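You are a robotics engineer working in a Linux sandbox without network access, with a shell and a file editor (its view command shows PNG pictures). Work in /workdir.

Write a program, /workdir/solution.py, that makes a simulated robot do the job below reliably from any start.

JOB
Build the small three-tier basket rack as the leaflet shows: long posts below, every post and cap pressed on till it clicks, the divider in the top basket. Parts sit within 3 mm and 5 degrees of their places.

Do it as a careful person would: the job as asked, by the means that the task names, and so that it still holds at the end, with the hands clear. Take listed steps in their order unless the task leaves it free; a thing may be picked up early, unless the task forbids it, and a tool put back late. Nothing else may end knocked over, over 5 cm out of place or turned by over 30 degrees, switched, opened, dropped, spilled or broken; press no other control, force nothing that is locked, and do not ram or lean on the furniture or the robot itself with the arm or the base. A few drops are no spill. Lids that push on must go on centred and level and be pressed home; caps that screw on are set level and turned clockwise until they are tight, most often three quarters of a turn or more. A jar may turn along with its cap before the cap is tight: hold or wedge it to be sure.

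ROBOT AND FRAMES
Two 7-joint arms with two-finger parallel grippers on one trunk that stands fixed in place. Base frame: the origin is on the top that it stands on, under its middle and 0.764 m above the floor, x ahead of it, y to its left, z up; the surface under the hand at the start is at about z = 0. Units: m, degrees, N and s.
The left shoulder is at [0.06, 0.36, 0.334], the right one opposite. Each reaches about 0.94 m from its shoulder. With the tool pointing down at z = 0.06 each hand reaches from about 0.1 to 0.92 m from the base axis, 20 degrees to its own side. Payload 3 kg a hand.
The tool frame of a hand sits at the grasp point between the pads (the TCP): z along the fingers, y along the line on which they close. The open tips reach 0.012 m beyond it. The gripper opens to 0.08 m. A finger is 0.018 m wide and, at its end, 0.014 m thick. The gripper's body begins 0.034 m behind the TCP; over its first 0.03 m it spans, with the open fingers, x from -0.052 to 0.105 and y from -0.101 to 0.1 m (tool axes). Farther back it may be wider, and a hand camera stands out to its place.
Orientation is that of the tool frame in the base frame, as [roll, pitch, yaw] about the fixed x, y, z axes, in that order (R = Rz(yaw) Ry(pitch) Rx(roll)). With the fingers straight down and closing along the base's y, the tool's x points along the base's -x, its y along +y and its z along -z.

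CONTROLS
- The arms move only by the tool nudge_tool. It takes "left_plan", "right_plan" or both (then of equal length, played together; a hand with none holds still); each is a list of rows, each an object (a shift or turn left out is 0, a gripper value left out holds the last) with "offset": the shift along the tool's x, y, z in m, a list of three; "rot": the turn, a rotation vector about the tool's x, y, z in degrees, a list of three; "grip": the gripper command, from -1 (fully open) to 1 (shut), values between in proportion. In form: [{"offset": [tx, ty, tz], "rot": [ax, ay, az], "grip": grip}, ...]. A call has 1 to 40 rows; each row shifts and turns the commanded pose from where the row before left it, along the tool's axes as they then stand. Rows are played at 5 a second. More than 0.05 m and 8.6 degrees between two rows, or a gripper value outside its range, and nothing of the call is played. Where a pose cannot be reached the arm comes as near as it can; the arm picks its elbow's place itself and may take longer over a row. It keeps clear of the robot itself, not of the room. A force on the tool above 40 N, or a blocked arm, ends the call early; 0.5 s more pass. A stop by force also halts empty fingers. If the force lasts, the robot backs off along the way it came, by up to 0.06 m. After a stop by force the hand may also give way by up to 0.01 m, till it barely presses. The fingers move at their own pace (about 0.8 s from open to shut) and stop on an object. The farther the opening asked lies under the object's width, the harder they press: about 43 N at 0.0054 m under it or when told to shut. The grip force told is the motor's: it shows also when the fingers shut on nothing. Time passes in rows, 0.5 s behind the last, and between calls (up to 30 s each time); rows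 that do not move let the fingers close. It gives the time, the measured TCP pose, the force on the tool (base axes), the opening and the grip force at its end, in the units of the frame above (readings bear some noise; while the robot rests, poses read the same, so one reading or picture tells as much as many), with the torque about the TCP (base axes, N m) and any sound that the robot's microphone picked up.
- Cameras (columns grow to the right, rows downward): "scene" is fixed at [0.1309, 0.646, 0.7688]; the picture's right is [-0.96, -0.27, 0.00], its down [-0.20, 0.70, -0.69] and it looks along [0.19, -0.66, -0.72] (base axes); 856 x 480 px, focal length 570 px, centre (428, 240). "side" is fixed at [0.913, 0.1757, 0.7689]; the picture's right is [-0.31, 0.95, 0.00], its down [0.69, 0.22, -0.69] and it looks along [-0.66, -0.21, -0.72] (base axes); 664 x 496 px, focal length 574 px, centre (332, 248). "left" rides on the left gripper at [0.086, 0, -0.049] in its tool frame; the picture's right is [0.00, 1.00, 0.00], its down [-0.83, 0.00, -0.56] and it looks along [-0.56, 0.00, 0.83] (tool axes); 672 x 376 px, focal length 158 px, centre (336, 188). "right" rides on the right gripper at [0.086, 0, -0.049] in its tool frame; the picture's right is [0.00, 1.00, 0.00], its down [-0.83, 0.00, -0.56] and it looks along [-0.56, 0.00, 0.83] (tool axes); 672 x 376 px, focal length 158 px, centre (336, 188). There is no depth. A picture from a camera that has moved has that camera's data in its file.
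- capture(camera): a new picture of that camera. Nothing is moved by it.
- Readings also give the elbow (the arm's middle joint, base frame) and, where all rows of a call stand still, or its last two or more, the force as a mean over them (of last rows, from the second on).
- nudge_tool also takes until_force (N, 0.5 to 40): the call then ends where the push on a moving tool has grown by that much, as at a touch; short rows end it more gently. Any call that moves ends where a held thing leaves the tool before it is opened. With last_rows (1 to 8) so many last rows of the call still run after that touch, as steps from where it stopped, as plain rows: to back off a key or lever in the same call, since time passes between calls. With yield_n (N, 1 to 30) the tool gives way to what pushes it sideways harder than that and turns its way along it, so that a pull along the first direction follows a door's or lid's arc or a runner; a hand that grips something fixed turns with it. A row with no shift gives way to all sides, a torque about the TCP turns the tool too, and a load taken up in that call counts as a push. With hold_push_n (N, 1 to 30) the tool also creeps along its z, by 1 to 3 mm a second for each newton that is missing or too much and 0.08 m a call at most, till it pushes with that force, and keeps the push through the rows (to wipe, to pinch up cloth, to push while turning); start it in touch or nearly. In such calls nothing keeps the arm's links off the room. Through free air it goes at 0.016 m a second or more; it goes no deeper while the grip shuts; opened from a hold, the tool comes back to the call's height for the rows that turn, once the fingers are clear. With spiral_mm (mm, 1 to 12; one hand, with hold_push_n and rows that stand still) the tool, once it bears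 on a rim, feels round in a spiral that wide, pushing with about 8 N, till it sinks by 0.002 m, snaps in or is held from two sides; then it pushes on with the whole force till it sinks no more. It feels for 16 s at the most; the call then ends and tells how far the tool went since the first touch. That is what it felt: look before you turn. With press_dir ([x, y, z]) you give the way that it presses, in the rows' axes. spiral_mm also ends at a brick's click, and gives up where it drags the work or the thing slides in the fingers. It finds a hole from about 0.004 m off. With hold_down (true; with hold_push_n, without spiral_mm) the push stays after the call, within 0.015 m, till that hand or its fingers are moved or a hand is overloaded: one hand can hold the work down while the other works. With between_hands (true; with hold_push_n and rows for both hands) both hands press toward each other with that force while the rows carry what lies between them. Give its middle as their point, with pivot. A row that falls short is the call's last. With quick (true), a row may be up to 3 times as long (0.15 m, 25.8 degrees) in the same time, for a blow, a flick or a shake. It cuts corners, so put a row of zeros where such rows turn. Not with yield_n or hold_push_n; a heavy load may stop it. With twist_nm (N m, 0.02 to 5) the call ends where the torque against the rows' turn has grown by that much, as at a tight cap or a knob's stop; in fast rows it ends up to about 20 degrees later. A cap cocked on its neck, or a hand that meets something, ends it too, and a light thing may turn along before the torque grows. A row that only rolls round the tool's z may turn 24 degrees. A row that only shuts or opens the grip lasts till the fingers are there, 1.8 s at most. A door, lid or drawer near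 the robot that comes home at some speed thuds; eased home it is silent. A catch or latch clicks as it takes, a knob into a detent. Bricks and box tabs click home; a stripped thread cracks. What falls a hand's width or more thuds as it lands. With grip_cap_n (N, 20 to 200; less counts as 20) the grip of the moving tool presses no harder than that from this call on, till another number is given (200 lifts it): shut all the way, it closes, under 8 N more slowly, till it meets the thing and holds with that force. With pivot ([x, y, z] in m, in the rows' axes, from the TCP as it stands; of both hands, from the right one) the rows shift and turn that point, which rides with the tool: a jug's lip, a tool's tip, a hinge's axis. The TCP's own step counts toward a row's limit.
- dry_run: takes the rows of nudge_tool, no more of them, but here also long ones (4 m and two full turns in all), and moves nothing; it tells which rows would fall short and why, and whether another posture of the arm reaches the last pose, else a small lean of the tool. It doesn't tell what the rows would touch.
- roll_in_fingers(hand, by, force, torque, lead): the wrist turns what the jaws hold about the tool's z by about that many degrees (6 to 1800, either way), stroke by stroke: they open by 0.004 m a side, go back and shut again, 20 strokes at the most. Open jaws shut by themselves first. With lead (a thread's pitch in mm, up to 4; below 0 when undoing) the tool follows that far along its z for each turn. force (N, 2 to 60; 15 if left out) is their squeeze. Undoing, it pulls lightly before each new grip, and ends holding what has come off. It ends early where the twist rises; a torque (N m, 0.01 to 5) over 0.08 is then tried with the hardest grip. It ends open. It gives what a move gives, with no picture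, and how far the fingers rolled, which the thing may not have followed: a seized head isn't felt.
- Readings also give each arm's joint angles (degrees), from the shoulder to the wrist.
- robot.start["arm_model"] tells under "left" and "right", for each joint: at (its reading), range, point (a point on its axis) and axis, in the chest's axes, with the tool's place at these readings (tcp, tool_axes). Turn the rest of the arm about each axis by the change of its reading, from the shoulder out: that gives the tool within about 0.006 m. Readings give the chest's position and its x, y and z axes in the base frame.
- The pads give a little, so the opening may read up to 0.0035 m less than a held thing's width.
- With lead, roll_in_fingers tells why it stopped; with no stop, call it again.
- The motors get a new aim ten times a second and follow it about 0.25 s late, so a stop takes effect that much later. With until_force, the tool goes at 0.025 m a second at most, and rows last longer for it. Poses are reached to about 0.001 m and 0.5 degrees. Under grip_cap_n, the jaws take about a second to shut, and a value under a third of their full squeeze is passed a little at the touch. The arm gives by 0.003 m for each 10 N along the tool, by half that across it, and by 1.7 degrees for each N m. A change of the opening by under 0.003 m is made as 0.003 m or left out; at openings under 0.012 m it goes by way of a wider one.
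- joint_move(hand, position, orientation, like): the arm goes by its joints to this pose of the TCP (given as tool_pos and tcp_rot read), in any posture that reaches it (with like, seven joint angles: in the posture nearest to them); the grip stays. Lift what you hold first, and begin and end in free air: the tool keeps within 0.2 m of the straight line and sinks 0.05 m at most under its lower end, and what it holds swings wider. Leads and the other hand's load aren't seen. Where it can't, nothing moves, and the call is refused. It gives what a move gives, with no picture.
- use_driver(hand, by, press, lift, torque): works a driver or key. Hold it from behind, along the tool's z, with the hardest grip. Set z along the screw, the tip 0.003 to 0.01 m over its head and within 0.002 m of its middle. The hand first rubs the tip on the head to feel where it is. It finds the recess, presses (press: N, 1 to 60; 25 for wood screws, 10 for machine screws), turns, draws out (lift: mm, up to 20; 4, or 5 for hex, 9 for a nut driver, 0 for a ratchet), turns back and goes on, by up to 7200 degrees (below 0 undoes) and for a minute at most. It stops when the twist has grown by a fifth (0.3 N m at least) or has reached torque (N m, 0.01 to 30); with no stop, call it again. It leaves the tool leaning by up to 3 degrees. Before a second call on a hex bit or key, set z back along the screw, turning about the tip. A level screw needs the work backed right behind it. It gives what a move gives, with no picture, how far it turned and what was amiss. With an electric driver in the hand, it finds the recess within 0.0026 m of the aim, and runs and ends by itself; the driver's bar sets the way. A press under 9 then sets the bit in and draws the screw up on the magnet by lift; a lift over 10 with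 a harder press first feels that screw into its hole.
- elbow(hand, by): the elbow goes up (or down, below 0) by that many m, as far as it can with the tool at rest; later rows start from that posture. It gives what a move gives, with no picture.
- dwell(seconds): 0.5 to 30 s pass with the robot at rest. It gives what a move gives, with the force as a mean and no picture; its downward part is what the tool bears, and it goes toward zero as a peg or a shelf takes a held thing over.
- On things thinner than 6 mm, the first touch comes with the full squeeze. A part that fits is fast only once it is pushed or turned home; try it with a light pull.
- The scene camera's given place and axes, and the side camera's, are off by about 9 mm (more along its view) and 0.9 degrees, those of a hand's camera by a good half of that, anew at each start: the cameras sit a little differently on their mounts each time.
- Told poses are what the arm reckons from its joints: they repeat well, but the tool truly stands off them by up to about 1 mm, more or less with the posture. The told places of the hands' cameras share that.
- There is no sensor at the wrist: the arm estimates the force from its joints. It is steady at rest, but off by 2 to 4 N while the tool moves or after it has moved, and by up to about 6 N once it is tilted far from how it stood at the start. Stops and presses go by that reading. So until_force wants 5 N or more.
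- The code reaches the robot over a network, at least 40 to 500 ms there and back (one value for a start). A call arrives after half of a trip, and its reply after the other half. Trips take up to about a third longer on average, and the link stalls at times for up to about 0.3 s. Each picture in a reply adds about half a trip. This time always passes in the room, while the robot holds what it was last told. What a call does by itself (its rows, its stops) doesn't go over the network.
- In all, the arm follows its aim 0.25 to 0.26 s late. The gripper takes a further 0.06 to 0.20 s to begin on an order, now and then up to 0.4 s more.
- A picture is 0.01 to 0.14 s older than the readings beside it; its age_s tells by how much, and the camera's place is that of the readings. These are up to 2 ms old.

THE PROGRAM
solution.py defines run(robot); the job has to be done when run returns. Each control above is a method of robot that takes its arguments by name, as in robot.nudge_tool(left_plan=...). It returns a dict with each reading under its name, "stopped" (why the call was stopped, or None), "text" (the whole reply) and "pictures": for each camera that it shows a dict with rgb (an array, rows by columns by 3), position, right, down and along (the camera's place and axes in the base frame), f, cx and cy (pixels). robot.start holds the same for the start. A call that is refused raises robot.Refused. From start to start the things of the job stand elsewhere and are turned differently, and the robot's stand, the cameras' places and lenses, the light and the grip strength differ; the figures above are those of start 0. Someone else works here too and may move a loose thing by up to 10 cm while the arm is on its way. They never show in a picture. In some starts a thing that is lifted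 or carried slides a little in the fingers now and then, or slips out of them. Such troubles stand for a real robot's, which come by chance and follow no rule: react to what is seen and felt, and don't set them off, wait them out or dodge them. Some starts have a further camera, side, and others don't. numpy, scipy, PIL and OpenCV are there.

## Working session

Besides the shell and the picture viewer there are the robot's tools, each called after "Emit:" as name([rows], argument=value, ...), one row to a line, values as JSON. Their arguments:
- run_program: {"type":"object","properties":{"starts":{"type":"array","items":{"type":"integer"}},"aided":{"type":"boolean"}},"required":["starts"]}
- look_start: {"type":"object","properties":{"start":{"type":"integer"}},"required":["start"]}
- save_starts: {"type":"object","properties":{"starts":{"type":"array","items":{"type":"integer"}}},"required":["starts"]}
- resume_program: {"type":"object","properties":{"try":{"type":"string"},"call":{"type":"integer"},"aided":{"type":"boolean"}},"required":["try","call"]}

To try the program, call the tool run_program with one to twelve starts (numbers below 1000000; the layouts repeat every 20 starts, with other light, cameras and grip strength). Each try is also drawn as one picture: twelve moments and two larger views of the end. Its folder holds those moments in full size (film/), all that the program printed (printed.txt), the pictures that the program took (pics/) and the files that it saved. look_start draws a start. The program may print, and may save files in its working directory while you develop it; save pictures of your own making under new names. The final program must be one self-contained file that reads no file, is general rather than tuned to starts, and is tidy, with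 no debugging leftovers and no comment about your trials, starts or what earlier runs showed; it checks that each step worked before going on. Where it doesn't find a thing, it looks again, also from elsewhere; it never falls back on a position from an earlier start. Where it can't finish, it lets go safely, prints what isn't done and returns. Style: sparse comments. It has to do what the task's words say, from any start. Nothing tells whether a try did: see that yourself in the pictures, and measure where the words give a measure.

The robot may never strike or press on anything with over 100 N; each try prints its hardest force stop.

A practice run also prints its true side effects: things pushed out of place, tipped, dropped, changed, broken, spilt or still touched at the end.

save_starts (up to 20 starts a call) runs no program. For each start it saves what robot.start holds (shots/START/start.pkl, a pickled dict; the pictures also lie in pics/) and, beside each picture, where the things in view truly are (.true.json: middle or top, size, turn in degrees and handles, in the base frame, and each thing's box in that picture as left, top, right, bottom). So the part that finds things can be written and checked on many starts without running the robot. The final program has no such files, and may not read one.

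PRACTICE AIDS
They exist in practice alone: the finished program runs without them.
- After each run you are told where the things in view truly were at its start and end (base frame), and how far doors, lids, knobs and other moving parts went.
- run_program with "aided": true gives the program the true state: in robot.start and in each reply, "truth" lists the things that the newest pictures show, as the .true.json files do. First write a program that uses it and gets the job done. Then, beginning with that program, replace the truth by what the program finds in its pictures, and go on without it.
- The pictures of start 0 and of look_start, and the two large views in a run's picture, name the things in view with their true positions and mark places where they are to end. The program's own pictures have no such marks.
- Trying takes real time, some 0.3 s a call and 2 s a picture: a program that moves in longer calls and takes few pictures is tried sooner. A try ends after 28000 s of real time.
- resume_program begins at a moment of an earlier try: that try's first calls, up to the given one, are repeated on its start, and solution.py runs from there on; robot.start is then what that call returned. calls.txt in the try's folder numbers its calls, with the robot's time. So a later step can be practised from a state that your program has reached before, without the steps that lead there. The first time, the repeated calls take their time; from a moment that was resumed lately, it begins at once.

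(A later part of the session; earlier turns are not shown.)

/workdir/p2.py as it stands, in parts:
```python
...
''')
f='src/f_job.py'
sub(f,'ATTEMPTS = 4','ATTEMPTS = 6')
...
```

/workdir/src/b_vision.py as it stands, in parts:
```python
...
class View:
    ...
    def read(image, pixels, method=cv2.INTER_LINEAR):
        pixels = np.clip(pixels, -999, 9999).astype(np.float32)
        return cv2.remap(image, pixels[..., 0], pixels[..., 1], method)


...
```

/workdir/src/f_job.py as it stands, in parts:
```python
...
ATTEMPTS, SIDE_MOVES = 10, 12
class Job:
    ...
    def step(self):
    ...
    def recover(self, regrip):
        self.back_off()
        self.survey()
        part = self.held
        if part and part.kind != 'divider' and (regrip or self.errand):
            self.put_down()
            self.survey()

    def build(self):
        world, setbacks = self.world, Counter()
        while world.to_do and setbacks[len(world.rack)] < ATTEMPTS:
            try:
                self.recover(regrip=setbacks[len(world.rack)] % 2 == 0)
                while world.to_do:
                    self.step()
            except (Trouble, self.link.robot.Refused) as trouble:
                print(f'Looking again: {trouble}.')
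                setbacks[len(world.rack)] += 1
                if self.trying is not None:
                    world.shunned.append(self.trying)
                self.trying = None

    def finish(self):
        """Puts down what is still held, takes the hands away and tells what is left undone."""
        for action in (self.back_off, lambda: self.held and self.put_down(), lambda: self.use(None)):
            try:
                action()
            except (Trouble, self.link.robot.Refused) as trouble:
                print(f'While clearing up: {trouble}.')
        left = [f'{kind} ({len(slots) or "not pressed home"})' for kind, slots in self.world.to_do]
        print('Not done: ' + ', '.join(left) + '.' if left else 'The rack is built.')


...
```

```bash
cd /workdir && cp -r src src_bak_ctx13 && python3 - <<'E'
p='src/f_job.py'; s=open(p).read()
a=s.index("    def build(self):"); b=s.index("        left = [f'{kind}")
new='''    def work(self, regrip):
        self.recover(regrip)
        while self.world.to_do:
            self.step()

    def attempt(self, action, *arguments):
        """False if the action goes wrong; the tool pose that it was trying is then shunned."""
        try:
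            action(*arguments)
            return True
        except (Trouble, self.link.robot.Refused, ValueError, IndexError) as trouble:
            print(f'Setback: {trouble}.')
            if self.trying is not None:
                self.world.shunned.append(self.trying)
            self.trying = None
            return False

    def build(self):
        world, setbacks = self.world, Counter()
        while world.to_do and setbacks[len(world.rack)] < ATTEMPTS:
            if not self.attempt(self.work, setbacks[len(world.rack)] % 2 == 0):
                setbacks[len(world.rack)] += 1

    def finish(self):
        """Puts down what is still held, takes the hands away and tells what is left undone."""
        for _ in range(3):
            self.attempt(self.back_off)
            if not self.held or self.attempt(self.put_down):
                break
        self.attempt(self.use, None)
'''
open(p,'w').write(s[:a]+new+s[b:])
E
tail -60 src/f_job.py; python3 chk.py | grep -v "unused local"; grep -n "#" src/*.py | cut -c1-170
```

```text
            world.loose = [p for p in world.loose if p.kind != kind or not p.sightings]
            raise Trouble(f'no {kind} is within reach')
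        return move

    def back_off(self):
        if self.held and not self.gripped():
            self.world.loose.remove(self.held)
            self.held = None
        for arm in filter(None, (self.helper, self.arm)):
            arm.aim = arm.T
            arm.rise(np.clip(0.3 - arm.T[2, 3], 0.02, 0.04))
        if self.arm:
            self.use(self.arm)

    def recover(self, regrip):
        self.back_off()
        self.survey()
        part = self.held
        if part and part.kind != 'divider' and (regrip or self.errand):
            self.put_down()
            self.survey()

    def work(self, regrip):
        self.recover(regrip)
        while self.world.to_do:
            self.step()

    def attempt(self, action, *arguments):
        """False if the action goes wrong; the tool pose that it was trying is then shunned."""
        try:
            action(*arguments)
            return True
        except (Trouble, self.link.robot.Refused, ValueError, IndexError) as trouble:
            print(f'Setback: {trouble}.')
            if self.trying is not None:
                self.world.shunned.append(self.trying)
            self.trying = None
            return False

    def build(self):
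        world, setbacks = self.world, Counter()
        while world.to_do and setbacks[len(world.rack)] < ATTEMPTS:
            if not self.attempt(self.work, setbacks[len(world.rack)] % 2 == 0):
                setbacks[len(world.rack)] += 1

    def finish(self):
        """Puts down what is still held, takes the hands away and tells what is left undone."""
        for _ in range(3):
            self.attempt(self.back_off)
            if not self.held or self.attempt(self.put_down):
                break
        self.attempt(self.use, None)
        left = [f'{kind} ({len(slots) or "not pressed home"})' for kind, slots in self.world.to_do]
        print('Not done: ' + ', '.join(left) + '.' if left else 'The rack is built.')


def run(robot):
    job = Job(robot)
    job.build()
    job.finish()
undefined experiment in run
undefined STATE in run
unused globals ['Shape', '_log', '_views', 'force_shift']
unused methods []
unknown attrs ['_replace', 'cost', 'grasp']
src/a_model.py:11:# Sizes of the parts (m). A basket's origin is the middle of its rim's top, x along its length;
src/a_model.py:12:# the others have theirs in the middle of their foot.
src/b_vision.py:120:        # A change of brightness alone may be shading, so it counts for little at an outline.
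src/b_vision.py:182:                # Blur swells an outline by an amount that depends on its background; that is fitted out.
src/d_arm.py:11:        # The robot stops short of a straight elbow.
src/d_arm.py:204:            # The arm gives sideways under load, which would tip the rack.
src/e_plan.py:37:        # The pads take a wall under the rim's lip; the middle of the long walls bears the divider's guides.
src/e_plan.py:43:        # A hand that leans outward has to hold it high to clear the caps.
src/e_plan.py:122:    # A cap that is let go a little tilted rights itself, and it can rest on any part of its dome.
src/e_plan.py:206:        # A wrist close over the shoulder, or an upper arm twisted far, has the arm swing wildly.
src/e_plan.py:209:        # The robot keeps the wrist well away from its trunk and its other shoulder.
src/e_plan.py:308:        # The camera sees most of the rack from outside it.
src/e_plan.py:321:                # What stands close to the rack only gets harder to reach, so it goes first.
src/e_plan.py:355:        # There is most free board for the caps, and the rack is still low, just before the short posts go on.
src/e_plan.py:435:        # From what it touches, it has to draw away.
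src/f_job.py:17:    # Getting about
src/f_job.py:26:        # With the shoulder square, the other hand can come closest to it.
src/f_job.py:53:        # Near the arms' columns there may be no room to turn, so ways round by the open middle are tried too.
src/f_job.py:83:    # Looking
src/f_job.py:252:    # Taking and setting
src/f_job.py:388:            # A basket that has swung is put down the way it was taken, and the board rights it.
src/f_job.py:444:        # From here the basket hides the rack.
src/f_job.py:474:        # On a miss the rack may tip instead of pushing back, so a picture has to confirm it.
src/f_job.py:500:        # The bare footed basket would tip under a push on one corner; its posts are pressed in pairs.
src/f_job.py:589:            # What was found after a mishap may have been seen wrongly, so it is looked for anew.
```

```bash
cd /workdir && grep -n '"""' src/e_plan.py | cut -c1-160; sed -n 1,30p src/e_plan.py
```

```text
16:    """The leaflet's steps: each kind with its places, as seen from the footed basket."""
27:    """The turns about its own axis that leave a part as it was."""
32:    """Tool poses in the part's axes, each with its drawback. Light ones serve only to put it elsewhere."""
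58:    """Points on the axis of a post's or cap's thick part, or along the divider's middle."""
66:    """Grasps from above on a post or cap that lies; the best let it be stood up, or passed to the other hand."""
91:    """Pinches on the top and bottom edges of a divider that lies flat."""
98:    """Whether a post or the divider so held leaves room for the other hand."""
105:    """Ways to set the shut fingertips on a part that lies: flat, or else by their edge."""
114:    """How far the fingers of a leaning tool reach below its middle."""
119:    """How a part so held is turned when it is put down: as nearly upright as the hand allows, or else lying."""
133:    """The part as it will rest when it is let go at that pose."""
138:    """Where the shutting jaws bring a part that lies so in the tool's axes."""
159:    """0 with ample room, 1 with the least that will do, inf with less."""
164:    """Points round an arm's foot and shoulder, as far out as the other hand has to stay."""
174:    """What an arm has to keep clear of: the parts, the board, what stands round it, and poses that have failed."""
182:        """What share of the part meets something if it is lifted straight up."""
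187:        """Inf for the tool poses whose shutting jaws would swing a lying post into or under something."""
229:        """How tight each tool pose is, for room and for reach; inf where it will not do."""
238:        """The easiest of the poses that the tool can come straight down to: (strain, index)."""
254:    """What is known of the parts, and the moves that this allows."""
271:        """The posts come on little pegs and the divider between two rails, which stay on the board."""
278:        """The height above which nothing can be that has been moved or has fallen."""
282:        """The room as it is, or as it will be so many steps on."""
291:        """The easiest of these grasps, in any spin."""
301:        """The easiest of these grasps, for either arm."""
305:        """The easiest way to bring a part so held to one of the targets: (strain, target's index, spin)."""
315:        """The easiest way to bring one of these parts to an open place of the present step."""
332:        """The easiest way to set shut fingertips on a post or cap of the rack: (strain, tool pose)."""
342:        """The easiest way to have a hand on each of two parts: (arm, part, tool pose) for each."""
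353:        """In how many steps a part that is put down has to be taken again, and whether a light grasp will do then."""
359:        """The loose posts and caps that lie, or are in a basket."""
364:        """The most direct way to get a part to stand in the open, or onto the rack."""
381:        """The easiest of these grasps for each arm and each sense of its lean."""
387:        """The first of the moves for which there is a place to put the part."""
396:        """The tool pose at which a part so held is best offered to the other hand."""
413:        """The other hand's easiest grasp on a part that is offered at that pose."""
426:        """The shifts by which a part, with all that is on it, can slide along the board."""
445:        """A move that slides a loose basket or the rack away, to let a hand get at the part in one of these ways."""
464:        """A move that slides the group by its top basket, or else by a post or cap that is fast on that."""
477:        """A move that rolls a post or cap under the fingertips, towards the middle of what it lies on."""
484:        """A move that draws the flat divider along under the fingertips, to where it can be pinched."""
495:        """The easiest of these holds that has room both before and after the shift."""
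504:        """A move that takes a cap away from where the growing rack would shut it in."""
522:        """Where on the board a part can be put now and be taken again when its turn comes: (strain, pose)."""
547:        """The poses over that spot of the board at which the part, so turned, stays clear of everything."""
563:        """Counts a part to the rack."""

OPENING = {'long post': 0.032, 'short post': 0.032, 'cap': 0.027, 'basket': 0.038, 'footed basket': 0.038, 'divider': 0.016}
PITCHES = (-25, -12, 0, 15, 30, 45)
EASY, TIGHT, LYING = 2.3, 3.0, 3.0
OVER_LOOSE = 0.125

Grasp = namedtuple('Grasp', 'T opening drawback')
Move = namedtuple('Move', 'cost grasp arm part spot slides', defaults=[None, False])


def cheapest(moves):
    return min((m for m in moves if np.isfinite(m.cost)), key=lambda m: m.cost, default=None)


def places():
    """The leaflet's steps: each kind with its places, as seen from the footed basket."""
    steps, z = [], 0.0
    for post in ('long post', 'short post'):
        steps.append((post, [pose((*c, z)) for c in CORNERS]))
        z += LENGTH[post] - SPIGOT + BOSS
        steps.append(('basket', [pose((0, 0, z))]))
    steps.append(('cap', [pose((*c, z)) for c in CORNERS]))
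    return steps + [('divider', [pose((0, 0, z - BASKET_HEIGHT + FLOOR), turn('z', 90))])]


def spins(kind):
    """The turns about its own axis that leave a part as it was."""
    return [pose(rotation=turn('z', yaw)) for yaw in range(0, 360, 10 if kind in ROUND else 180)]
```

```bash
cd /workdir && cat src/*.py > solution.py && python3 -m py_compile solution.py && python3 -c "
import importlib.util,sys
sp=importlib.util.spec_from_file_location('s','solution.py'); m=importlib.util.module_from_spec(sp); sp.loader.exec_module(m); print('ok', m.run)
" && grep -nE "open\(|pickle|truth|log\(.*f['\"]|STATE|imwrite|\.save" solution.py | head; wc -l solution.py; cp solution.py final_ctx13.py
```

```text
ok <function run at 0x7ffb28922480>
2206 solution.py
```

Emit:
run_program(starts=[120,121,122,123,124,125,126,127,128,129,130,131], aided=false)

```text
start 120: the program ran to its end; ended at 1178 s after 841 calls; force stops 0; side effects: none; picture: runs/033_start120/film.png
truly, at the start (base frame, m): small footed basket middle [0.31, 0.02, 0.041], turned -90.0 degrees; small basket middle [0.41, 0.265, 0.032], turned -90.0 degrees; small basket middle [0.41, -0.225, 0.032], turned -90.0 degrees; basket divider middle [0.45, -0.04, 0.035], turned -90.0 degrees; long post middle [0.26, 0.185, 0.06], turned -90.0 degrees; long post middle [0.26, 0.235, 0.06], turned -90.0 degrees; long post middle [0.26, 0.285, 0.06], turned -90.0 degrees; long post middle [0.26, 0.335, 0.06], turned -90.0 degrees; short post middle [0.26, -0.145, 0.05], turned -90.0 degrees; short post middle [0.26, -0.195, 0.05], turned -90.0 degrees; short post middle [0.26, -0.245, 0.05], turned -90.0 degrees; short post middle [0.26, -0.295, 0.05], turned -90.0 degrees; post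 cap middle [0.43, -0.087, 0.02], turned 64.0 degrees; post cap middle [0.505, 0.167, 0.02], turned 63.0 degrees; post cap middle [0.479, 0.107, 0.02], turned -170.0 degrees; post cap middle [0.306, 0.217, 0.02], turned -78.0 degrees
truly, at the end (base frame, m): small footed basket middle [0.311, 0.019, 0.041], turned -90.0 degrees; small basket middle [0.312, 0.019, 0.127], turned 89.0 degrees; small basket middle [0.311, 0.019, 0.198], turned 89.0 degrees; basket divider middle [0.311, 0.018, 0.204], turned -91.0 degrees; long post middle [0.366, -0.068, 0.111], turned -99.0 degrees; long post middle [0.367, 0.106, 0.111], turned -19.0 degrees; long post middle [0.257, 0.107, 0.111], turned 161.0 degrees; long post middle [0.256, -0.067, 0.111], turned -175.0 degrees; short post middle [0.257, 0.107, 0.192], turned 14.0 degrees; short post middle [0.366, -0.068, 0.192], turned -151.0 degrees; short post middle [0.367, 0.106, 0.192], turned -79.0 degrees; short post middle [0.256, -0.067, 0.192], turned 29.0 degrees; post cap middle [0.367, 0.106, 0.232], turned 114.0 degrees; post cap middle [0.257, 0.107, 0.232], turned -87.0 degrees; post cap middle [0.366, -0.068, 0.232], turned -150.0 degrees; post cap middle [0.256, -0.067, 0.232], turned -151.0 degrees
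The rack is built.

start 121: the program ran to its end; ended at 1745 s after 925 calls; force stops 0; side effects: none; picture: runs/033_start121/film.png
truly, at the start (base frame, m): small footed basket middle [0.307, -0.055, 0.041], turned -90.0 degrees; small basket middle [0.408, 0.19, 0.032], turned -90.0 degrees; small basket middle [0.399, -0.316, 0.032], turned -125.0 degrees; basket divider middle [0.446, -0.116, 0.035], turned -90.0 degrees; long post middle [0.258, 0.111, 0.06], turned -90.0 degrees; long post middle [0.258, 0.161, 0.06], turned -90.0 degrees; long post middle [0.259, 0.211, 0.06], turned -90.0 degrees; long post middle [0.259, 0.261, 0.06], turned -90.0 degrees; short post middle [0.256, -0.219, 0.05], turned -90.0 degrees; short post middle [0.255, -0.269, 0.05], turned -90.0 degrees; short post middle [0.255, -0.319, 0.05], turned -90.0 degrees; short post middle [0.254, -0.369, 0.05], turned -90.0 degrees; post cap middle [0.422, 0.045, 0.02], turned -90.0 degrees; post cap middle [0.467, 0.056, 0.02], turned 171.0 degrees; post cap middle [0.482, -0.066, 0.02], turned -48.0 degrees; post cap middle [0.511, 0.078, 0.02], turned -65.0 degrees
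truly, at the end (base frame, m): small footed basket middle [0.26, -0.075, 0.041], turned -86.0 degrees; small basket middle [0.26, -0.076, 0.198], turned 94.0 degrees; small basket middle [0.26, -0.076, 0.127], turned -86.0 degrees; basket divider middle [0.26, -0.076, 0.204], turned -86.0 degrees; long post middle [0.308, 0.016, 0.111], turned -27.0 degrees; long post middle [0.198, 0.007, 0.111], turned 165.0 degrees; long post middle [0.321, -0.158, 0.111], turned -100.0 degrees; long post middle [0.212, -0.166, 0.111], turned -155.0 degrees; short post middle [0.212, -0.166, 0.192], turned -56.0 degrees; short post middle [0.308, 0.016, 0.192], turned -67.0 degrees; short post middle [0.321, -0.158, 0.192], turned -147.0 degrees; short post middle [0.198, 0.007, 0.192], turned 28.0 degrees; post cap middle [0.308, 0.016, 0.232], turned -18.0 degrees; post cap middle [0.198, 0.007, 0.232], turned 45.0 degrees; post cap middle [0.321, -0.158, 0.232], turned 37.0 degrees; post cap middle [0.212, -0.166, 0.232], turned -26.0 degrees
Setback: left arm: stopped in row 4 (left hand): the held thing left the tool; the commanded pose is now the measured one.
Setback: the cap lies otherwise than it seemed.
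The rack is built.

start 122: the program ran to its end; ended at 1449 s after 785 calls; force stops 0; side effects: none; picture: runs/033_start122/film.png
truly, at the start (base frame, m): small footed basket middle [0.302, 0.019, 0.041], turned -92.0 degrees; small basket middle [0.408, 0.262, 0.032], turned -92.0 degrees; small basket middle [0.436, -0.24, 0.032], turned 11.0 degrees; basket divider middle [0.44, -0.044, 0.035], turned -92.0 degrees; long post middle [0.256, 0.186, 0.06], turned -92.0 degrees; long post middle [0.258, 0.236, 0.06], turned -92.0 degrees; long post middle [0.259, 0.286, 0.06], turned -92.0 degrees; long post middle [0.26, 0.336, 0.06], turned -92.0 degrees; short post middle [0.247, -0.144, 0.05], turned -92.0 degrees; short post middle [0.246, -0.194, 0.05], turned -92.0 degrees; short post middle [0.244, -0.244, 0.05], turned -92.0 degrees; short post middle [0.243, -0.294, 0.05], turned -92.0 degrees; post cap middle [0.296, 0.181, 0.02], turned -32.0 degrees; post cap middle [0.41, -0.096, 0.02], turned 139.0 degrees; post cap middle [0.414, 0.038, 0.02], turned -11.0 degrees; post cap middle [0.471, -0.103, 0.02], turned -71.0 degrees
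truly, at the end (base frame, m): small footed basket middle [0.301, 0.02, 0.041], turned -91.0 degrees; small basket middle [0.301, 0.02, 0.127], turned 89.0 degrees; small basket middle [0.301, 0.02, 0.198], turned 89.0 degrees; basket divider middle [0.301, 0.019, 0.204], turned -91.0 degrees; long post middle [0.355, -0.068, 0.111], turned -105.0 degrees; long post middle [0.357, 0.106, 0.111], turned -23.0 degrees; long post middle [0.247, 0.107, 0.111], turned 168.0 degrees; long post middle [0.245, -0.067, 0.111], turned -166.0 degrees; short post middle [0.247, 0.107, 0.192], turned -72.0 degrees; short post middle [0.355, -0.068, 0.192], turned 138.0 degrees; short post middle [0.357, 0.106, 0.192], turned -72.0 degrees; short post middle [0.245, -0.067, 0.192], turned 38.0 degrees; post cap middle [0.245, -0.067, 0.232], turned -162.0 degrees; post cap middle [0.357, 0.106, 0.232], turned 107.0 degrees; post cap middle [0.247, 0.107, 0.232], turned 8.0 degrees; post cap middle [0.355, -0.068, 0.232], turned -121.0 degrees
The rack is built.

start 123: the program ran to its end; ended at 1202 s after 853 calls; force stops 0; side effects: none; picture: runs/033_start123/film.png
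truly, at the start (base frame, m): small footed basket middle [0.31, 0.02, 0.041], turned -90.0 degrees; small basket middle [0.41, 0.265, 0.032], turned -90.0 degrees; small basket middle [0.41, -0.225, 0.032], turned -90.0 degrees; basket divider middle [0.45, -0.04, 0.035], turned -90.0 degrees; long post middle [0.26, 0.185, 0.06], turned -90.0 degrees; long post middle [0.26, 0.235, 0.06], turned -90.0 degrees; long post middle [0.26, 0.285, 0.06], turned -90.0 degrees; long post middle [0.26, 0.335, 0.06], turned -90.0 degrees; short post middle [0.26, -0.145, 0.05], turned -90.0 degrees; short post middle [0.26, -0.195, 0.05], turned -90.0 degrees; short post middle [0.26, -0.245, 0.05], turned -90.0 degrees; short post middle [0.26, -0.295, 0.05], turned -90.0 degrees; post cap middle [0.507, 0.124, 0.02], turned 13.0 degrees; post cap middle [0.423, -0.068, 0.02], turned 142.0 degrees; post cap middle [0.467, 0.091, 0.02], turned -14.0 degrees; post cap middle [0.468, 0.008, 0.02], turned -126.0 degrees
truly, at the end (base frame, m): small footed basket middle [0.309, 0.024, 0.041], turned -90.0 degrees; small basket middle [0.309, 0.024, 0.127], turned -90.0 degrees; small basket middle [0.309, 0.024, 0.198], turned 90.0 degrees; basket divider middle [0.308, 0.024, 0.204], turned -90.0 degrees; long post middle [0.365, -0.063, 0.111], turned -108.0 degrees; long post middle [0.364, 0.111, 0.111], turned -28.0 degrees; long post middle [0.254, 0.111, 0.111], turned 162.0 degrees; long post middle [0.255, -0.063, 0.111], turned -171.0 degrees; short post middle [0.255, -0.063, 0.192], turned -60.0 degrees; short post middle [0.365, -0.063, 0.192], turned -150.0 degrees; short post middle [0.364, 0.111, 0.192], turned -80.0 degrees; short post middle [0.254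, 0.111, 0.192], turned -21.0 degrees; post cap middle [0.364, 0.111, 0.232], turned 113.0 degrees; post cap middle [0.365, -0.063, 0.232], turned 158.0 degrees; post cap middle [0.255, -0.063, 0.232], turned 56.0 degrees; post cap middle [0.254, 0.111, 0.232], turned -5.0 degrees
The rack is built.

start 124: the program ran to its end; ended at 1637 s after 895 calls; force stops 0; side effects: none; picture: runs/033_start124/film.png
truly, at the start (base frame, m): small footed basket middle [0.31, 0.02, 0.041], turned -90.0 degrees; small basket middle [0.436, 0.28, 0.032], turned -95.0 degrees; small basket middle [0.41, -0.225, 0.032], turned -90.0 degrees; basket divider middle [0.45, -0.04, 0.035], turned -90.0 degrees; long post middle [0.26, 0.185, 0.06], turned -90.0 degrees; long post middle [0.26, 0.235, 0.06], turned -90.0 degrees; long post middle [0.26, 0.285, 0.06], turned -90.0 degrees; long post middle [0.26, 0.335, 0.06], turned -90.0 degrees; short post middle [0.26, -0.145, 0.05], turned -90.0 degrees; short post middle [0.26, -0.195, 0.05], turned -90.0 degrees; short post middle [0.26, -0.245, 0.05], turned -90.0 degrees; short post middle [0.26, -0.295, 0.05], turned -90.0 degrees; post cap middle [0.405, 0.005, 0.02], turned -78.0 degrees; post cap middle [0.51, 0.0, 0.02], turned -150.0 degrees; post cap middle [0.497, 0.141, 0.02], turned -22.0 degrees; post cap middle [0.43, 0.041, 0.02], turned 108.0 degrees
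truly, at the end (base frame, m): small footed basket middle [0.232, 0.024, 0.041], turned -92.0 degrees; small basket middle [0.232, 0.024, 0.127], turned 88.0 degrees; small basket middle [0.231, 0.025, 0.198], turned 88.0 degrees; basket divider middle [0.232, 0.024, 0.204], turned -92.0 degrees; long post middle [0.283, -0.065, 0.111], turned -108.0 degrees; long post middle [0.29, 0.109, 0.111], turned -23.0 degrees; long post middle [0.18, 0.113, 0.111], turned 152.0 degrees; long post middle [0.173, -0.061, 0.111], turned -174.0 degrees; short post middle [0.18, 0.113, 0.192], turned 8.0 degrees; short post middle [0.29, 0.109, 0.192], turned -142.0 degrees; short post middle [0.283, -0.065, 0.192], turned -152.0 degrees; short post middle [0.173, -0.061, 0.192], turned 27.0 degrees; post cap middle [0.283, -0.065, 0.232], turned -30.0 degrees; post cap middle [0.173, -0.061, 0.232], turned 28.0 degrees; post cap middle [0.29, 0.109, 0.232], turned 6.0 degrees; post cap middle [0.18, 0.113, 0.232], turned -116.0 degrees
Setback: the cap is no longer where it was.
The rack is built.

start 125: the program ran to its end; ended at 1881 s after 1081 calls; force stops 0; side effects: none; picture: runs/033_start125/film.png
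truly, at the start (base frame, m): small footed basket middle [0.31, 0.02, 0.041], turned -90.0 degrees; small basket middle [0.419, 0.281, 0.032], turned 95.0 degrees; small basket middle [0.41, -0.225, 0.032], turned -90.0 degrees; basket divider middle [0.45, -0.04, 0.035], turned -90.0 degrees; long post middle [0.26, 0.185, 0.06], turned -90.0 degrees; long post middle [0.26, 0.235, 0.06], turned -90.0 degrees; long post middle [0.26, 0.285, 0.06], turned -90.0 degrees; long post middle [0.26, 0.335, 0.06], turned -90.0 degrees; short post middle [0.26, -0.145, 0.05], turned -90.0 degrees; short post middle [0.26, -0.195, 0.05], turned -90.0 degrees; short post middle [0.26, -0.245, 0.05], turned -90.0 degrees; short post middle [0.26, -0.295, 0.05], turned -90.0 degrees; post cap middle [0.311, 0.235, 0.02], turned 39.0 degrees; post cap middle [0.441, -0.067, 0.02], turned 63.0 degrees; post cap middle [0.471, 0.021, 0.02], turned 8.0 degrees; post cap middle [0.425, 0.016, 0.02], turned 135.0 degrees
truly, at the end (base frame, m): small footed basket middle [0.311, 0.02, 0.041], turned -90.0 degrees; small basket middle [0.311, 0.02, 0.127], turned 90.0 degrees; small basket middle [0.311, 0.02, 0.198], turned 90.0 degrees; basket divider middle [0.31, 0.02, 0.204], turned -91.0 degrees; long post middle [0.366, -0.067, 0.111], turned -101.0 degrees; long post middle [0.367, 0.107, 0.111], turned -18.0 degrees; long post middle [0.257, 0.108, 0.111], turned 156.0 degrees; long post middle [0.256, -0.066, 0.111], turned -169.0 degrees; short post middle [0.257, 0.108, 0.192], turned 11.0 degrees; short post middle [0.367, 0.107, 0.192], turned -72.0 degrees; short post middle [0.366, -0.067, 0.192], turned -160.0 degrees; short post middle [0.256, -0.066, 0.192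], turned 29.0 degrees; post cap middle [0.256, -0.066, 0.232], turned 39.0 degrees; post cap middle [0.257, 0.108, 0.232], turned -44.0 degrees; post cap middle [0.367, 0.107, 0.232], turned 57.0 degrees; post cap middle [0.366, -0.067, 0.232], turned -3.0 degrees
Setback: right arm: stopped in row 6 (right hand): the held thing left the tool; the commanded pose is now the measured one.
Setback: right arm: stopped in row 4 (right hand): the held thing left the tool; the commanded pose is now the measured one.
Setback: the right arm falls short.
Setback: right arm: stopped in row 6 (right hand): the held thing left the tool; the commanded pose is now the measured one.
The rack is built.

start 126: the program ran to its end; ended at 1254 s after 895 calls; force stops 0; side effects: none; picture: runs/033_start126/film.png
truly, at the start (base frame, m): small footed basket middle [0.31, 0.02, 0.041], turned -90.0 degrees; small basket middle [0.41, 0.265, 0.032], turned -90.0 degrees; small basket middle [0.41, -0.225, 0.032], turned -90.0 degrees; basket divider middle [0.45, -0.04, 0.035], turned -90.0 degrees; long post middle [0.26, 0.185, 0.06], turned -90.0 degrees; long post middle [0.26, 0.235, 0.06], turned -90.0 degrees; long post middle [0.26, 0.285, 0.06], turned -90.0 degrees; long post middle [0.26, 0.335, 0.06], turned -90.0 degrees; short post middle [0.26, -0.145, 0.05], turned -90.0 degrees; short post middle [0.26, -0.195, 0.05], turned -90.0 degrees; short post middle [0.26, -0.245, 0.05], turned -90.0 degrees; short post middle [0.26, -0.295, 0.05], turned -90.0 degrees; post cap middle [0.407, 0.025, 0.02], turned 58.0 degrees; post cap middle [0.476, -0.073, 0.02], turned -106.0 degrees; post cap middle [0.513, 0.177, 0.02], turned -164.0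 degrees; post cap middle [0.494, 0.03, 0.02], turned 109.0 degrees
truly, at the end (base frame, m): small footed basket middle [0.311, 0.024, 0.041], turned -91.0 degrees; small basket middle [0.311, 0.024, 0.127], turned 89.0 degrees; small basket middle [0.311, 0.024, 0.198], turned 89.0 degrees; basket divider middle [0.312, 0.023, 0.204], turned -91.0 degrees; long post middle [0.365, -0.064, 0.111], turned -101.0 degrees; long post middle [0.368, 0.11, 0.111], turned -32.0 degrees; long post middle [0.258, 0.112, 0.111], turned 147.0 degrees; long post middle [0.255, -0.062, 0.111], turned -171.0 degrees; short post middle [0.255, -0.062, 0.192], turned -61.0 degrees; short post middle [0.365, -0.064, 0.192], turned -152.0 degrees; short post middle [0.368, 0.11, 0.192], turned -81.0 degrees; short post middle [0.258, 0.112, 0.192], turned -21.0 degrees; post cap middle [0.365, -0.064, 0.232], turned -132.0 degrees; post cap middle [0.258, 0.112, 0.232], turned 72.0 degrees; post cap middle [0.255, -0.062, 0.232], turned -35.0 degrees; post cap middle [0.368, 0.11, 0.232], turned -132.0 degrees
The rack is built.

start 127: the program ran to its end; ended at 1483 s after 921 calls; force stops 0; side effects: none; picture: runs/033_start127/film.png
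truly, at the start (base frame, m): small footed basket middle [0.306, -0.061, 0.041], turned -90.0 degrees; small basket middle [0.404, 0.184, 0.032], turned -90.0 degrees; small basket middle [0.408, -0.305, 0.032], turned -90.0 degrees; basket divider middle [0.446, -0.12, 0.035], turned -90.0 degrees; long post middle [0.254, 0.103, 0.06], turned -90.0 degrees; long post middle [0.254, 0.153, 0.06], turned -90.0 degrees; long post middle [0.253, 0.203, 0.06], turned -90.0 degrees; long post middle [0.253, 0.253, 0.06], turned -90.0 degrees; short post middle [0.257, -0.227, 0.05], turned -90.0 degrees; short post middle [0.258, -0.277, 0.05], turned -90.0 degrees; short post middle [0.258, -0.327, 0.05], turned -90.0 degrees; short post middle [0.258, -0.377, 0.05], turned -90.0 degrees; post cap middle [0.433, 0.023, 0.02], turned 144.0 degrees; post cap middle [0.296, -0.232, 0.02], turned 119.0 degrees; post cap middle [0.401, -0.078, 0.02], turned 133.0 degrees; post cap middle [0.45, -0.147, 0.02], turned -135.0 degrees
truly, at the end (base frame, m): small footed basket middle [0.307, -0.063, 0.041], turned -89.0 degrees; small basket middle [0.307, -0.063, 0.127], turned 91.0 degrees; small basket middle [0.307, -0.063, 0.198], turned 91.0 degrees; basket divider middle [0.307, -0.064, 0.204], turned -89.0 degrees; long post middle [0.361, 0.025, 0.111], turned -32.0 degrees; long post middle [0.251, 0.023, 0.111], turned 174.0 degrees; long post middle [0.364, -0.149, 0.111], turned -108.0 degrees; long post middle [0.254, -0.151, 0.111], turned -168.0 degrees; short post middle [0.254, -0.151, 0.192], turned 121.0 degrees; short post middle [0.361, 0.025, 0.192], turned -70.0 degrees; short post middle [0.364, -0.149, 0.192], turned -149.0 degrees; short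 post middle [0.251, 0.023, 0.192], turned 11.0 degrees; post cap middle [0.361, 0.025, 0.232], turned 116.0 degrees; post cap middle [0.251, 0.023, 0.232], turned 126.0 degrees; post cap middle [0.364, -0.149, 0.232], turned 144.0 degrees; post cap middle [0.254, -0.151, 0.232], turned -128.0 degrees
The rack is built.

start 128: the program ran to its end; ended at 1261 s after 868 calls; force stops 0; side effects: none; picture: runs/033_start128/film.png
truly, at the start (base frame, m): small footed basket middle [0.31, 0.02, 0.041], turned -90.0 degrees; small basket middle [0.41, 0.265, 0.032], turned -90.0 degrees; small basket middle [0.41, -0.225, 0.032], turned -90.0 degrees; basket divider middle [0.45, -0.04, 0.035], turned -90.0 degrees; long post middle [0.26, 0.185, 0.06], turned -90.0 degrees; long post middle [0.26, 0.235, 0.06], turned -90.0 degrees; long post middle [0.26, 0.285, 0.06], turned -90.0 degrees; long post middle [0.26, 0.335, 0.06], turned -90.0 degrees; short post middle [0.26, -0.145, 0.05], turned -90.0 degrees; short post middle [0.26, -0.195, 0.05], turned -90.0 degrees; short post middle [0.26, -0.245, 0.05], turned -90.0 degrees; short post middle [0.26, -0.295, 0.05], turned -90.0 degrees; post cap middle [0.421, 0.01, 0.02], turned -173.0 degrees; post cap middle [0.413, -0.086, 0.02], turned 104.0 degrees; post cap middle [0.472, 0.047, 0.02], turned 26.0 degrees; post cap middle [0.489, -0.092, 0.02], turned 108.0 degrees
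truly, at the end (base frame, m): small footed basket middle [0.31, 0.019, 0.041], turned -89.0 degrees; small basket middle [0.31, 0.019, 0.127], turned 91.0 degrees; small basket middle [0.311, 0.02, 0.198], turned 91.0 degrees; basket divider middle [0.313, 0.02, 0.204], turned 91.0 degrees; long post middle [0.366, -0.067, 0.111], turned -99.0 degrees; long post middle [0.364, 0.107, 0.111], turned -36.0 degrees; long post middle [0.254, 0.106, 0.111], turned 154.0 degrees; long post middle [0.256, -0.068, 0.111], turned -155.0 degrees; short post middle [0.254, 0.106, 0.192], turned 11.0 degrees; short post middle [0.366, -0.067, 0.192], turned 141.0 degrees; short post middle [0.364, 0.107, 0.192], turned -79.0 degrees; short post middle [0.256, -0.068, 0.192], turned 31.0 degrees; post cap middle [0.256, -0.068, 0.232], turned 68.0 degrees; post cap middle [0.366, -0.067, 0.232], turned 105.0 degrees; post cap middle [0.364, 0.107, 0.232], turned -123.0 degrees; post cap middle [0.254, 0.106, 0.232], turned 129.0 degrees
The rack is built.

start 129: the program ran to its end; ended at 1286 s after 861 calls; force stops 0; side effects: none; picture: runs/033_start129/film.png
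truly, at the start (base frame, m): small footed basket middle [0.31, 0.02, 0.041], turned -90.0 degrees; small basket middle [0.41, 0.265, 0.032], turned -90.0 degrees; small basket middle [0.422, -0.245, 0.032], turned 12.0 degrees; basket divider middle [0.45, -0.04, 0.035], turned -90.0 degrees; long post middle [0.26, 0.185, 0.06], turned -90.0 degrees; long post middle [0.26, 0.235, 0.06], turned -90.0 degrees; long post middle [0.26, 0.285, 0.06], turned -90.0 degrees; long post middle [0.26, 0.335, 0.06], turned -90.0 degrees; short post middle [0.26, -0.145, 0.05], turned -90.0 degrees; short post middle [0.26, -0.195, 0.05], turned -90.0 degrees; short post middle [0.26, -0.245, 0.05], turned -90.0 degrees; short post middle [0.26, -0.295, 0.05], turned -90.0 degrees; post cap middle [0.439, -0.079, 0.02], turned -120.0 degrees; post cap middle [0.333, -0.106, 0.02], turned 122.0 degrees; post cap middle [0.449, 0.103, 0.02], turned 158.0 degrees; post cap middle [0.3, 0.179, 0.02], turned 54.0 degrees
truly, at the end (base frame, m): small footed basket middle [0.311, 0.022, 0.041], turned -92.0 degrees; small basket middle [0.311, 0.022, 0.127], turned 88.0 degrees; small basket middle [0.311, 0.022, 0.198], turned 88.0 degrees; basket divider middle [0.313, 0.022, 0.204], turned -92.0 degrees; long post middle [0.363, -0.067, 0.111], turned -102.0 degrees; long post middle [0.369, 0.107, 0.111], turned -22.0 degrees; long post middle [0.259, 0.111, 0.111], turned 158.0 degrees; long post middle [0.253, -0.063, 0.111], turned -173.0 degrees; short post middle [0.253, -0.063, 0.192], turned -63.0 degrees; short post middle [0.369, 0.107, 0.192], turned -73.0 degrees; short post middle [0.363, -0.067, 0.192], turned -152.0 degrees; short post middle [0.259,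 0.111, 0.192], turned -24.0 degrees; post cap middle [0.369, 0.107, 0.232], turned 159.0 degrees; post cap middle [0.259, 0.111, 0.232], turned 30.0 degrees; post cap middle [0.363, -0.067, 0.232], turned -144.0 degrees; post cap middle [0.253, -0.063, 0.232], turned -49.0 degrees
The rack is built.

start 130: the program ran to its end; ended at 1367 s after 890 calls; force stops 0; side effects: none; picture: runs/033_start130/film.png
truly, at the start (base frame, m): small footed basket middle [0.31, 0.02, 0.041], turned -90.0 degrees; small basket middle [0.41, 0.265, 0.032], turned -90.0 degrees; small basket middle [0.406, -0.21, 0.032], turned 81.0 degrees; basket divider middle [0.45, -0.04, 0.035], turned -90.0 degrees; long post middle [0.26, 0.185, 0.06], turned -90.0 degrees; long post middle [0.26, 0.235, 0.06], turned -90.0 degrees; long post middle [0.26, 0.285, 0.06], turned -90.0 degrees; long post middle [0.26, 0.335, 0.06], turned -90.0 degrees; short post middle [0.26, -0.145, 0.05], turned -90.0 degrees; short post middle [0.26, -0.195, 0.05], turned -90.0 degrees; short post middle [0.26, -0.245, 0.05], turned -90.0 degrees; short post middle [0.26, -0.295, 0.05], turned -90.0 degrees; post cap middle [0.316, 0.186, 0.02], turned 22.0 degrees; post cap middle [0.43, 0.027, 0.02], turned -103.0 degrees; post cap middle [0.509, 0.216, 0.02], turned -29.0 degrees; post cap middle [0.472, 0.101, 0.02], turned -141.0 degrees
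truly, at the end (base frame, m): small footed basket middle [0.31, 0.021, 0.041], turned -91.0 degrees; small basket middle [0.309, 0.021, 0.127], turned 88.0 degrees; small basket middle [0.309, 0.02, 0.198], turned 89.0 degrees; basket divider middle [0.309, 0.02, 0.204], turned -92.0 degrees; long post middle [0.362, -0.068, 0.111], turned -102.0 degrees; long post middle [0.367, 0.106, 0.111], turned -26.0 degrees; long post middle [0.257, 0.109, 0.111], turned 159.0 degrees; long post middle [0.252, -0.065, 0.111], turned -166.0 degrees; short post middle [0.257, 0.109, 0.192], turned 9.0 degrees; short post middle [0.362, -0.068, 0.192], turned 138.0 degrees; short post middle [0.367, 0.106, 0.192], turned -81.0 degrees; short post middle [0.252, -0.065, 0.192], turned 28.0 degrees; post cap middle [0.362, -0.068, 0.232], turned -59.0 degrees; post cap middle [0.367, 0.106, 0.232], turned -84.0 degrees; post cap middle [0.257, 0.109, 0.232], turned -179.0 degrees; post cap middle [0.252, -0.065, 0.232], turned 8.0 degrees
Setback: no cap is within reach.
The rack is built.

start 131: the program ran to its end; ended at 1418 s after 940 calls; force stops 0; side effects: none; picture: runs/033_start131/film.png
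truly, at the start (base frame, m): small footed basket middle [0.312, 0.027, 0.041], turned -90.0 degrees; small basket middle [0.419, 0.304, 0.032], turned 2.0 degrees; small basket middle [0.411, -0.218, 0.032], turned -90.0 degrees; basket divider middle [0.452, -0.033, 0.035], turned -90.0 degrees; long post middle [0.262, 0.193, 0.06], turned -90.0 degrees; long post middle [0.263, 0.243, 0.06], turned -90.0 degrees; long post middle [0.263, 0.293, 0.06], turned -90.0 degrees; long post middle [0.263, 0.343, 0.06], turned -90.0 degrees; short post middle [0.261, -0.137, 0.05], turned -90.0 degrees; short post middle [0.261, -0.187, 0.05], turned -90.0 degrees; short post middle [0.261, -0.237, 0.05], turned -90.0 degrees; short post middle [0.261, -0.287, 0.05], turned -90.0 degrees; post cap middle [0.307, -0.114, 0.02], turned -85.0 degrees; post cap middle [0.412, 0.041, 0.02], turned -104.0 degrees; post cap middle [0.46, -0.071, 0.02], turned -137.0 degrees; post cap middle [0.476, 0.094, 0.02], turned 136.0 degrees
truly, at the end (base frame, m): small footed basket middle [0.312, 0.026, 0.041], turned -89.0 degrees; small basket middle [0.312, 0.026, 0.127], turned 91.0 degrees; small basket middle [0.313, 0.026, 0.198], turned 91.0 degrees; basket divider middle [0.314, 0.026, 0.204], turned 91.0 degrees; long post middle [0.369, -0.06, 0.111], turned -94.0 degrees; long post middle [0.366, 0.114, 0.111], turned -19.0 degrees; long post middle [0.256, 0.112, 0.111], turned 160.0 degrees; long post middle [0.259, -0.062, 0.111], turned -170.0 degrees; short post middle [0.256, 0.112, 0.192], turned 15.0 degrees; short post middle [0.369, -0.06, 0.192], turned 141.0 degrees; short post middle [0.366, 0.114, 0.192], turned -78.0 degrees; short post middle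 [0.259, -0.062, 0.192], turned 30.0 degrees; post cap middle [0.256, 0.112, 0.232], turned -144.0 degrees; post cap middle [0.259, -0.062, 0.232], turned -97.0 degrees; post cap middle [0.366, 0.114, 0.232], turned -176.0 degrees; post cap middle [0.369, -0.06, 0.232], turned 38.0 degrees
Setback: left arm: stopped in row 5 (left hand): the held thing left the tool; the commanded pose is now the measured one.
The rack is built.
```

```bash
cd /workdir && cmp solution.py final_ctx13.py && echo same; ls runs/033_start121 runs/033_start121/film; head -c 1200 runs/033_start121/calls.txt; echo; echo ...; for s in $(seq 120 131); do echo "$s $(grep -ciE 'click|snap' runs/033_start$s/calls.txt) $(ls runs/033_start$s/pics | wc -l)"; done
```

```text
same
runs/033_start121:
calls.txt
film
film.png
pics
printed.txt
solution.py

runs/033_start121/film:
00_0s.png
01_48s.png
02_98s.png
03_141s.png
04_253s.png
05_400s.png
06_612s.png
07_804s.png
08_992s.png
09_1162s.png
10_1431s.png
11_1745s.png
1 1.2 s nudge_tool
2 4.0 s nudge_tool
3 6.3 s nudge_tool
4 8.0 s joint_move
5 9.9 s joint_move
6 11.4 s nudge_tool
7 15.1 s nudge_tool
8 16.7 s joint_move
9 18.5 s joint_move
10 21.1 s nudge_tool
11 22.6 s joint_move
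12 25.0 s nudge_tool
13 26.4 s joint_move
14 26.9 s capture
15 29.5 s nudge_tool
16 30.9 s joint_move
17 31.4 s capture
18 34.0 s nudge_tool
19 35.5 s joint_move
20 36.0 s capture
21 38.5 s nudge_tool
22 40.2 s nudge_tool
23 41.9 s joint_move
24 43.2 s nudge_tool
25 43.7 s capture
26 46.9 s nudge_tool
27 48.3 s joint_move
28 51.1 s nudge_tool
29 52.5 s joint_move
30 53.9 s nudge_tool
31 54.4 s capture
32 57.5 s nudge_tool
33 59.0 s joint_move
34 61.7 s nudge_tool
35 63.2 s joint_move
36 63.7 s capture
37 66.0 s nudge_tool
38 67.7 s nudge_tool
39 69.0 s joint_move
40 70.4 s nudge_tool
41 70.9 s capture
42 74.0 s nudge_tool
43 76.7 s nudge_tool
44 77.2 s capture
45 80.3 s nudge_tool
46 83.0 s nudge_tool
47 84.7 s joint_move
48 86.0 s nudge_tool
49 86.5 s capture
50 89.6 s nudge_tool
51 90.9 s joint_move
52 91.4 s capture
53 93.6 s nudge_tool
54 95.2 s nudge_tool
55 95.7 s capture
56 97.7 s nudge_tool
57 100.3 s nudge_tool
58 101.9 s joint_move
59 104.7 s nudge_tool
60 10
...
120 0 224
121 0 250
122 0 228
123 0 236
124 0 248
125 0 302
126 0 242
127 0 246
128 0 238
129 0 230
130 0 260
131 0 252
```

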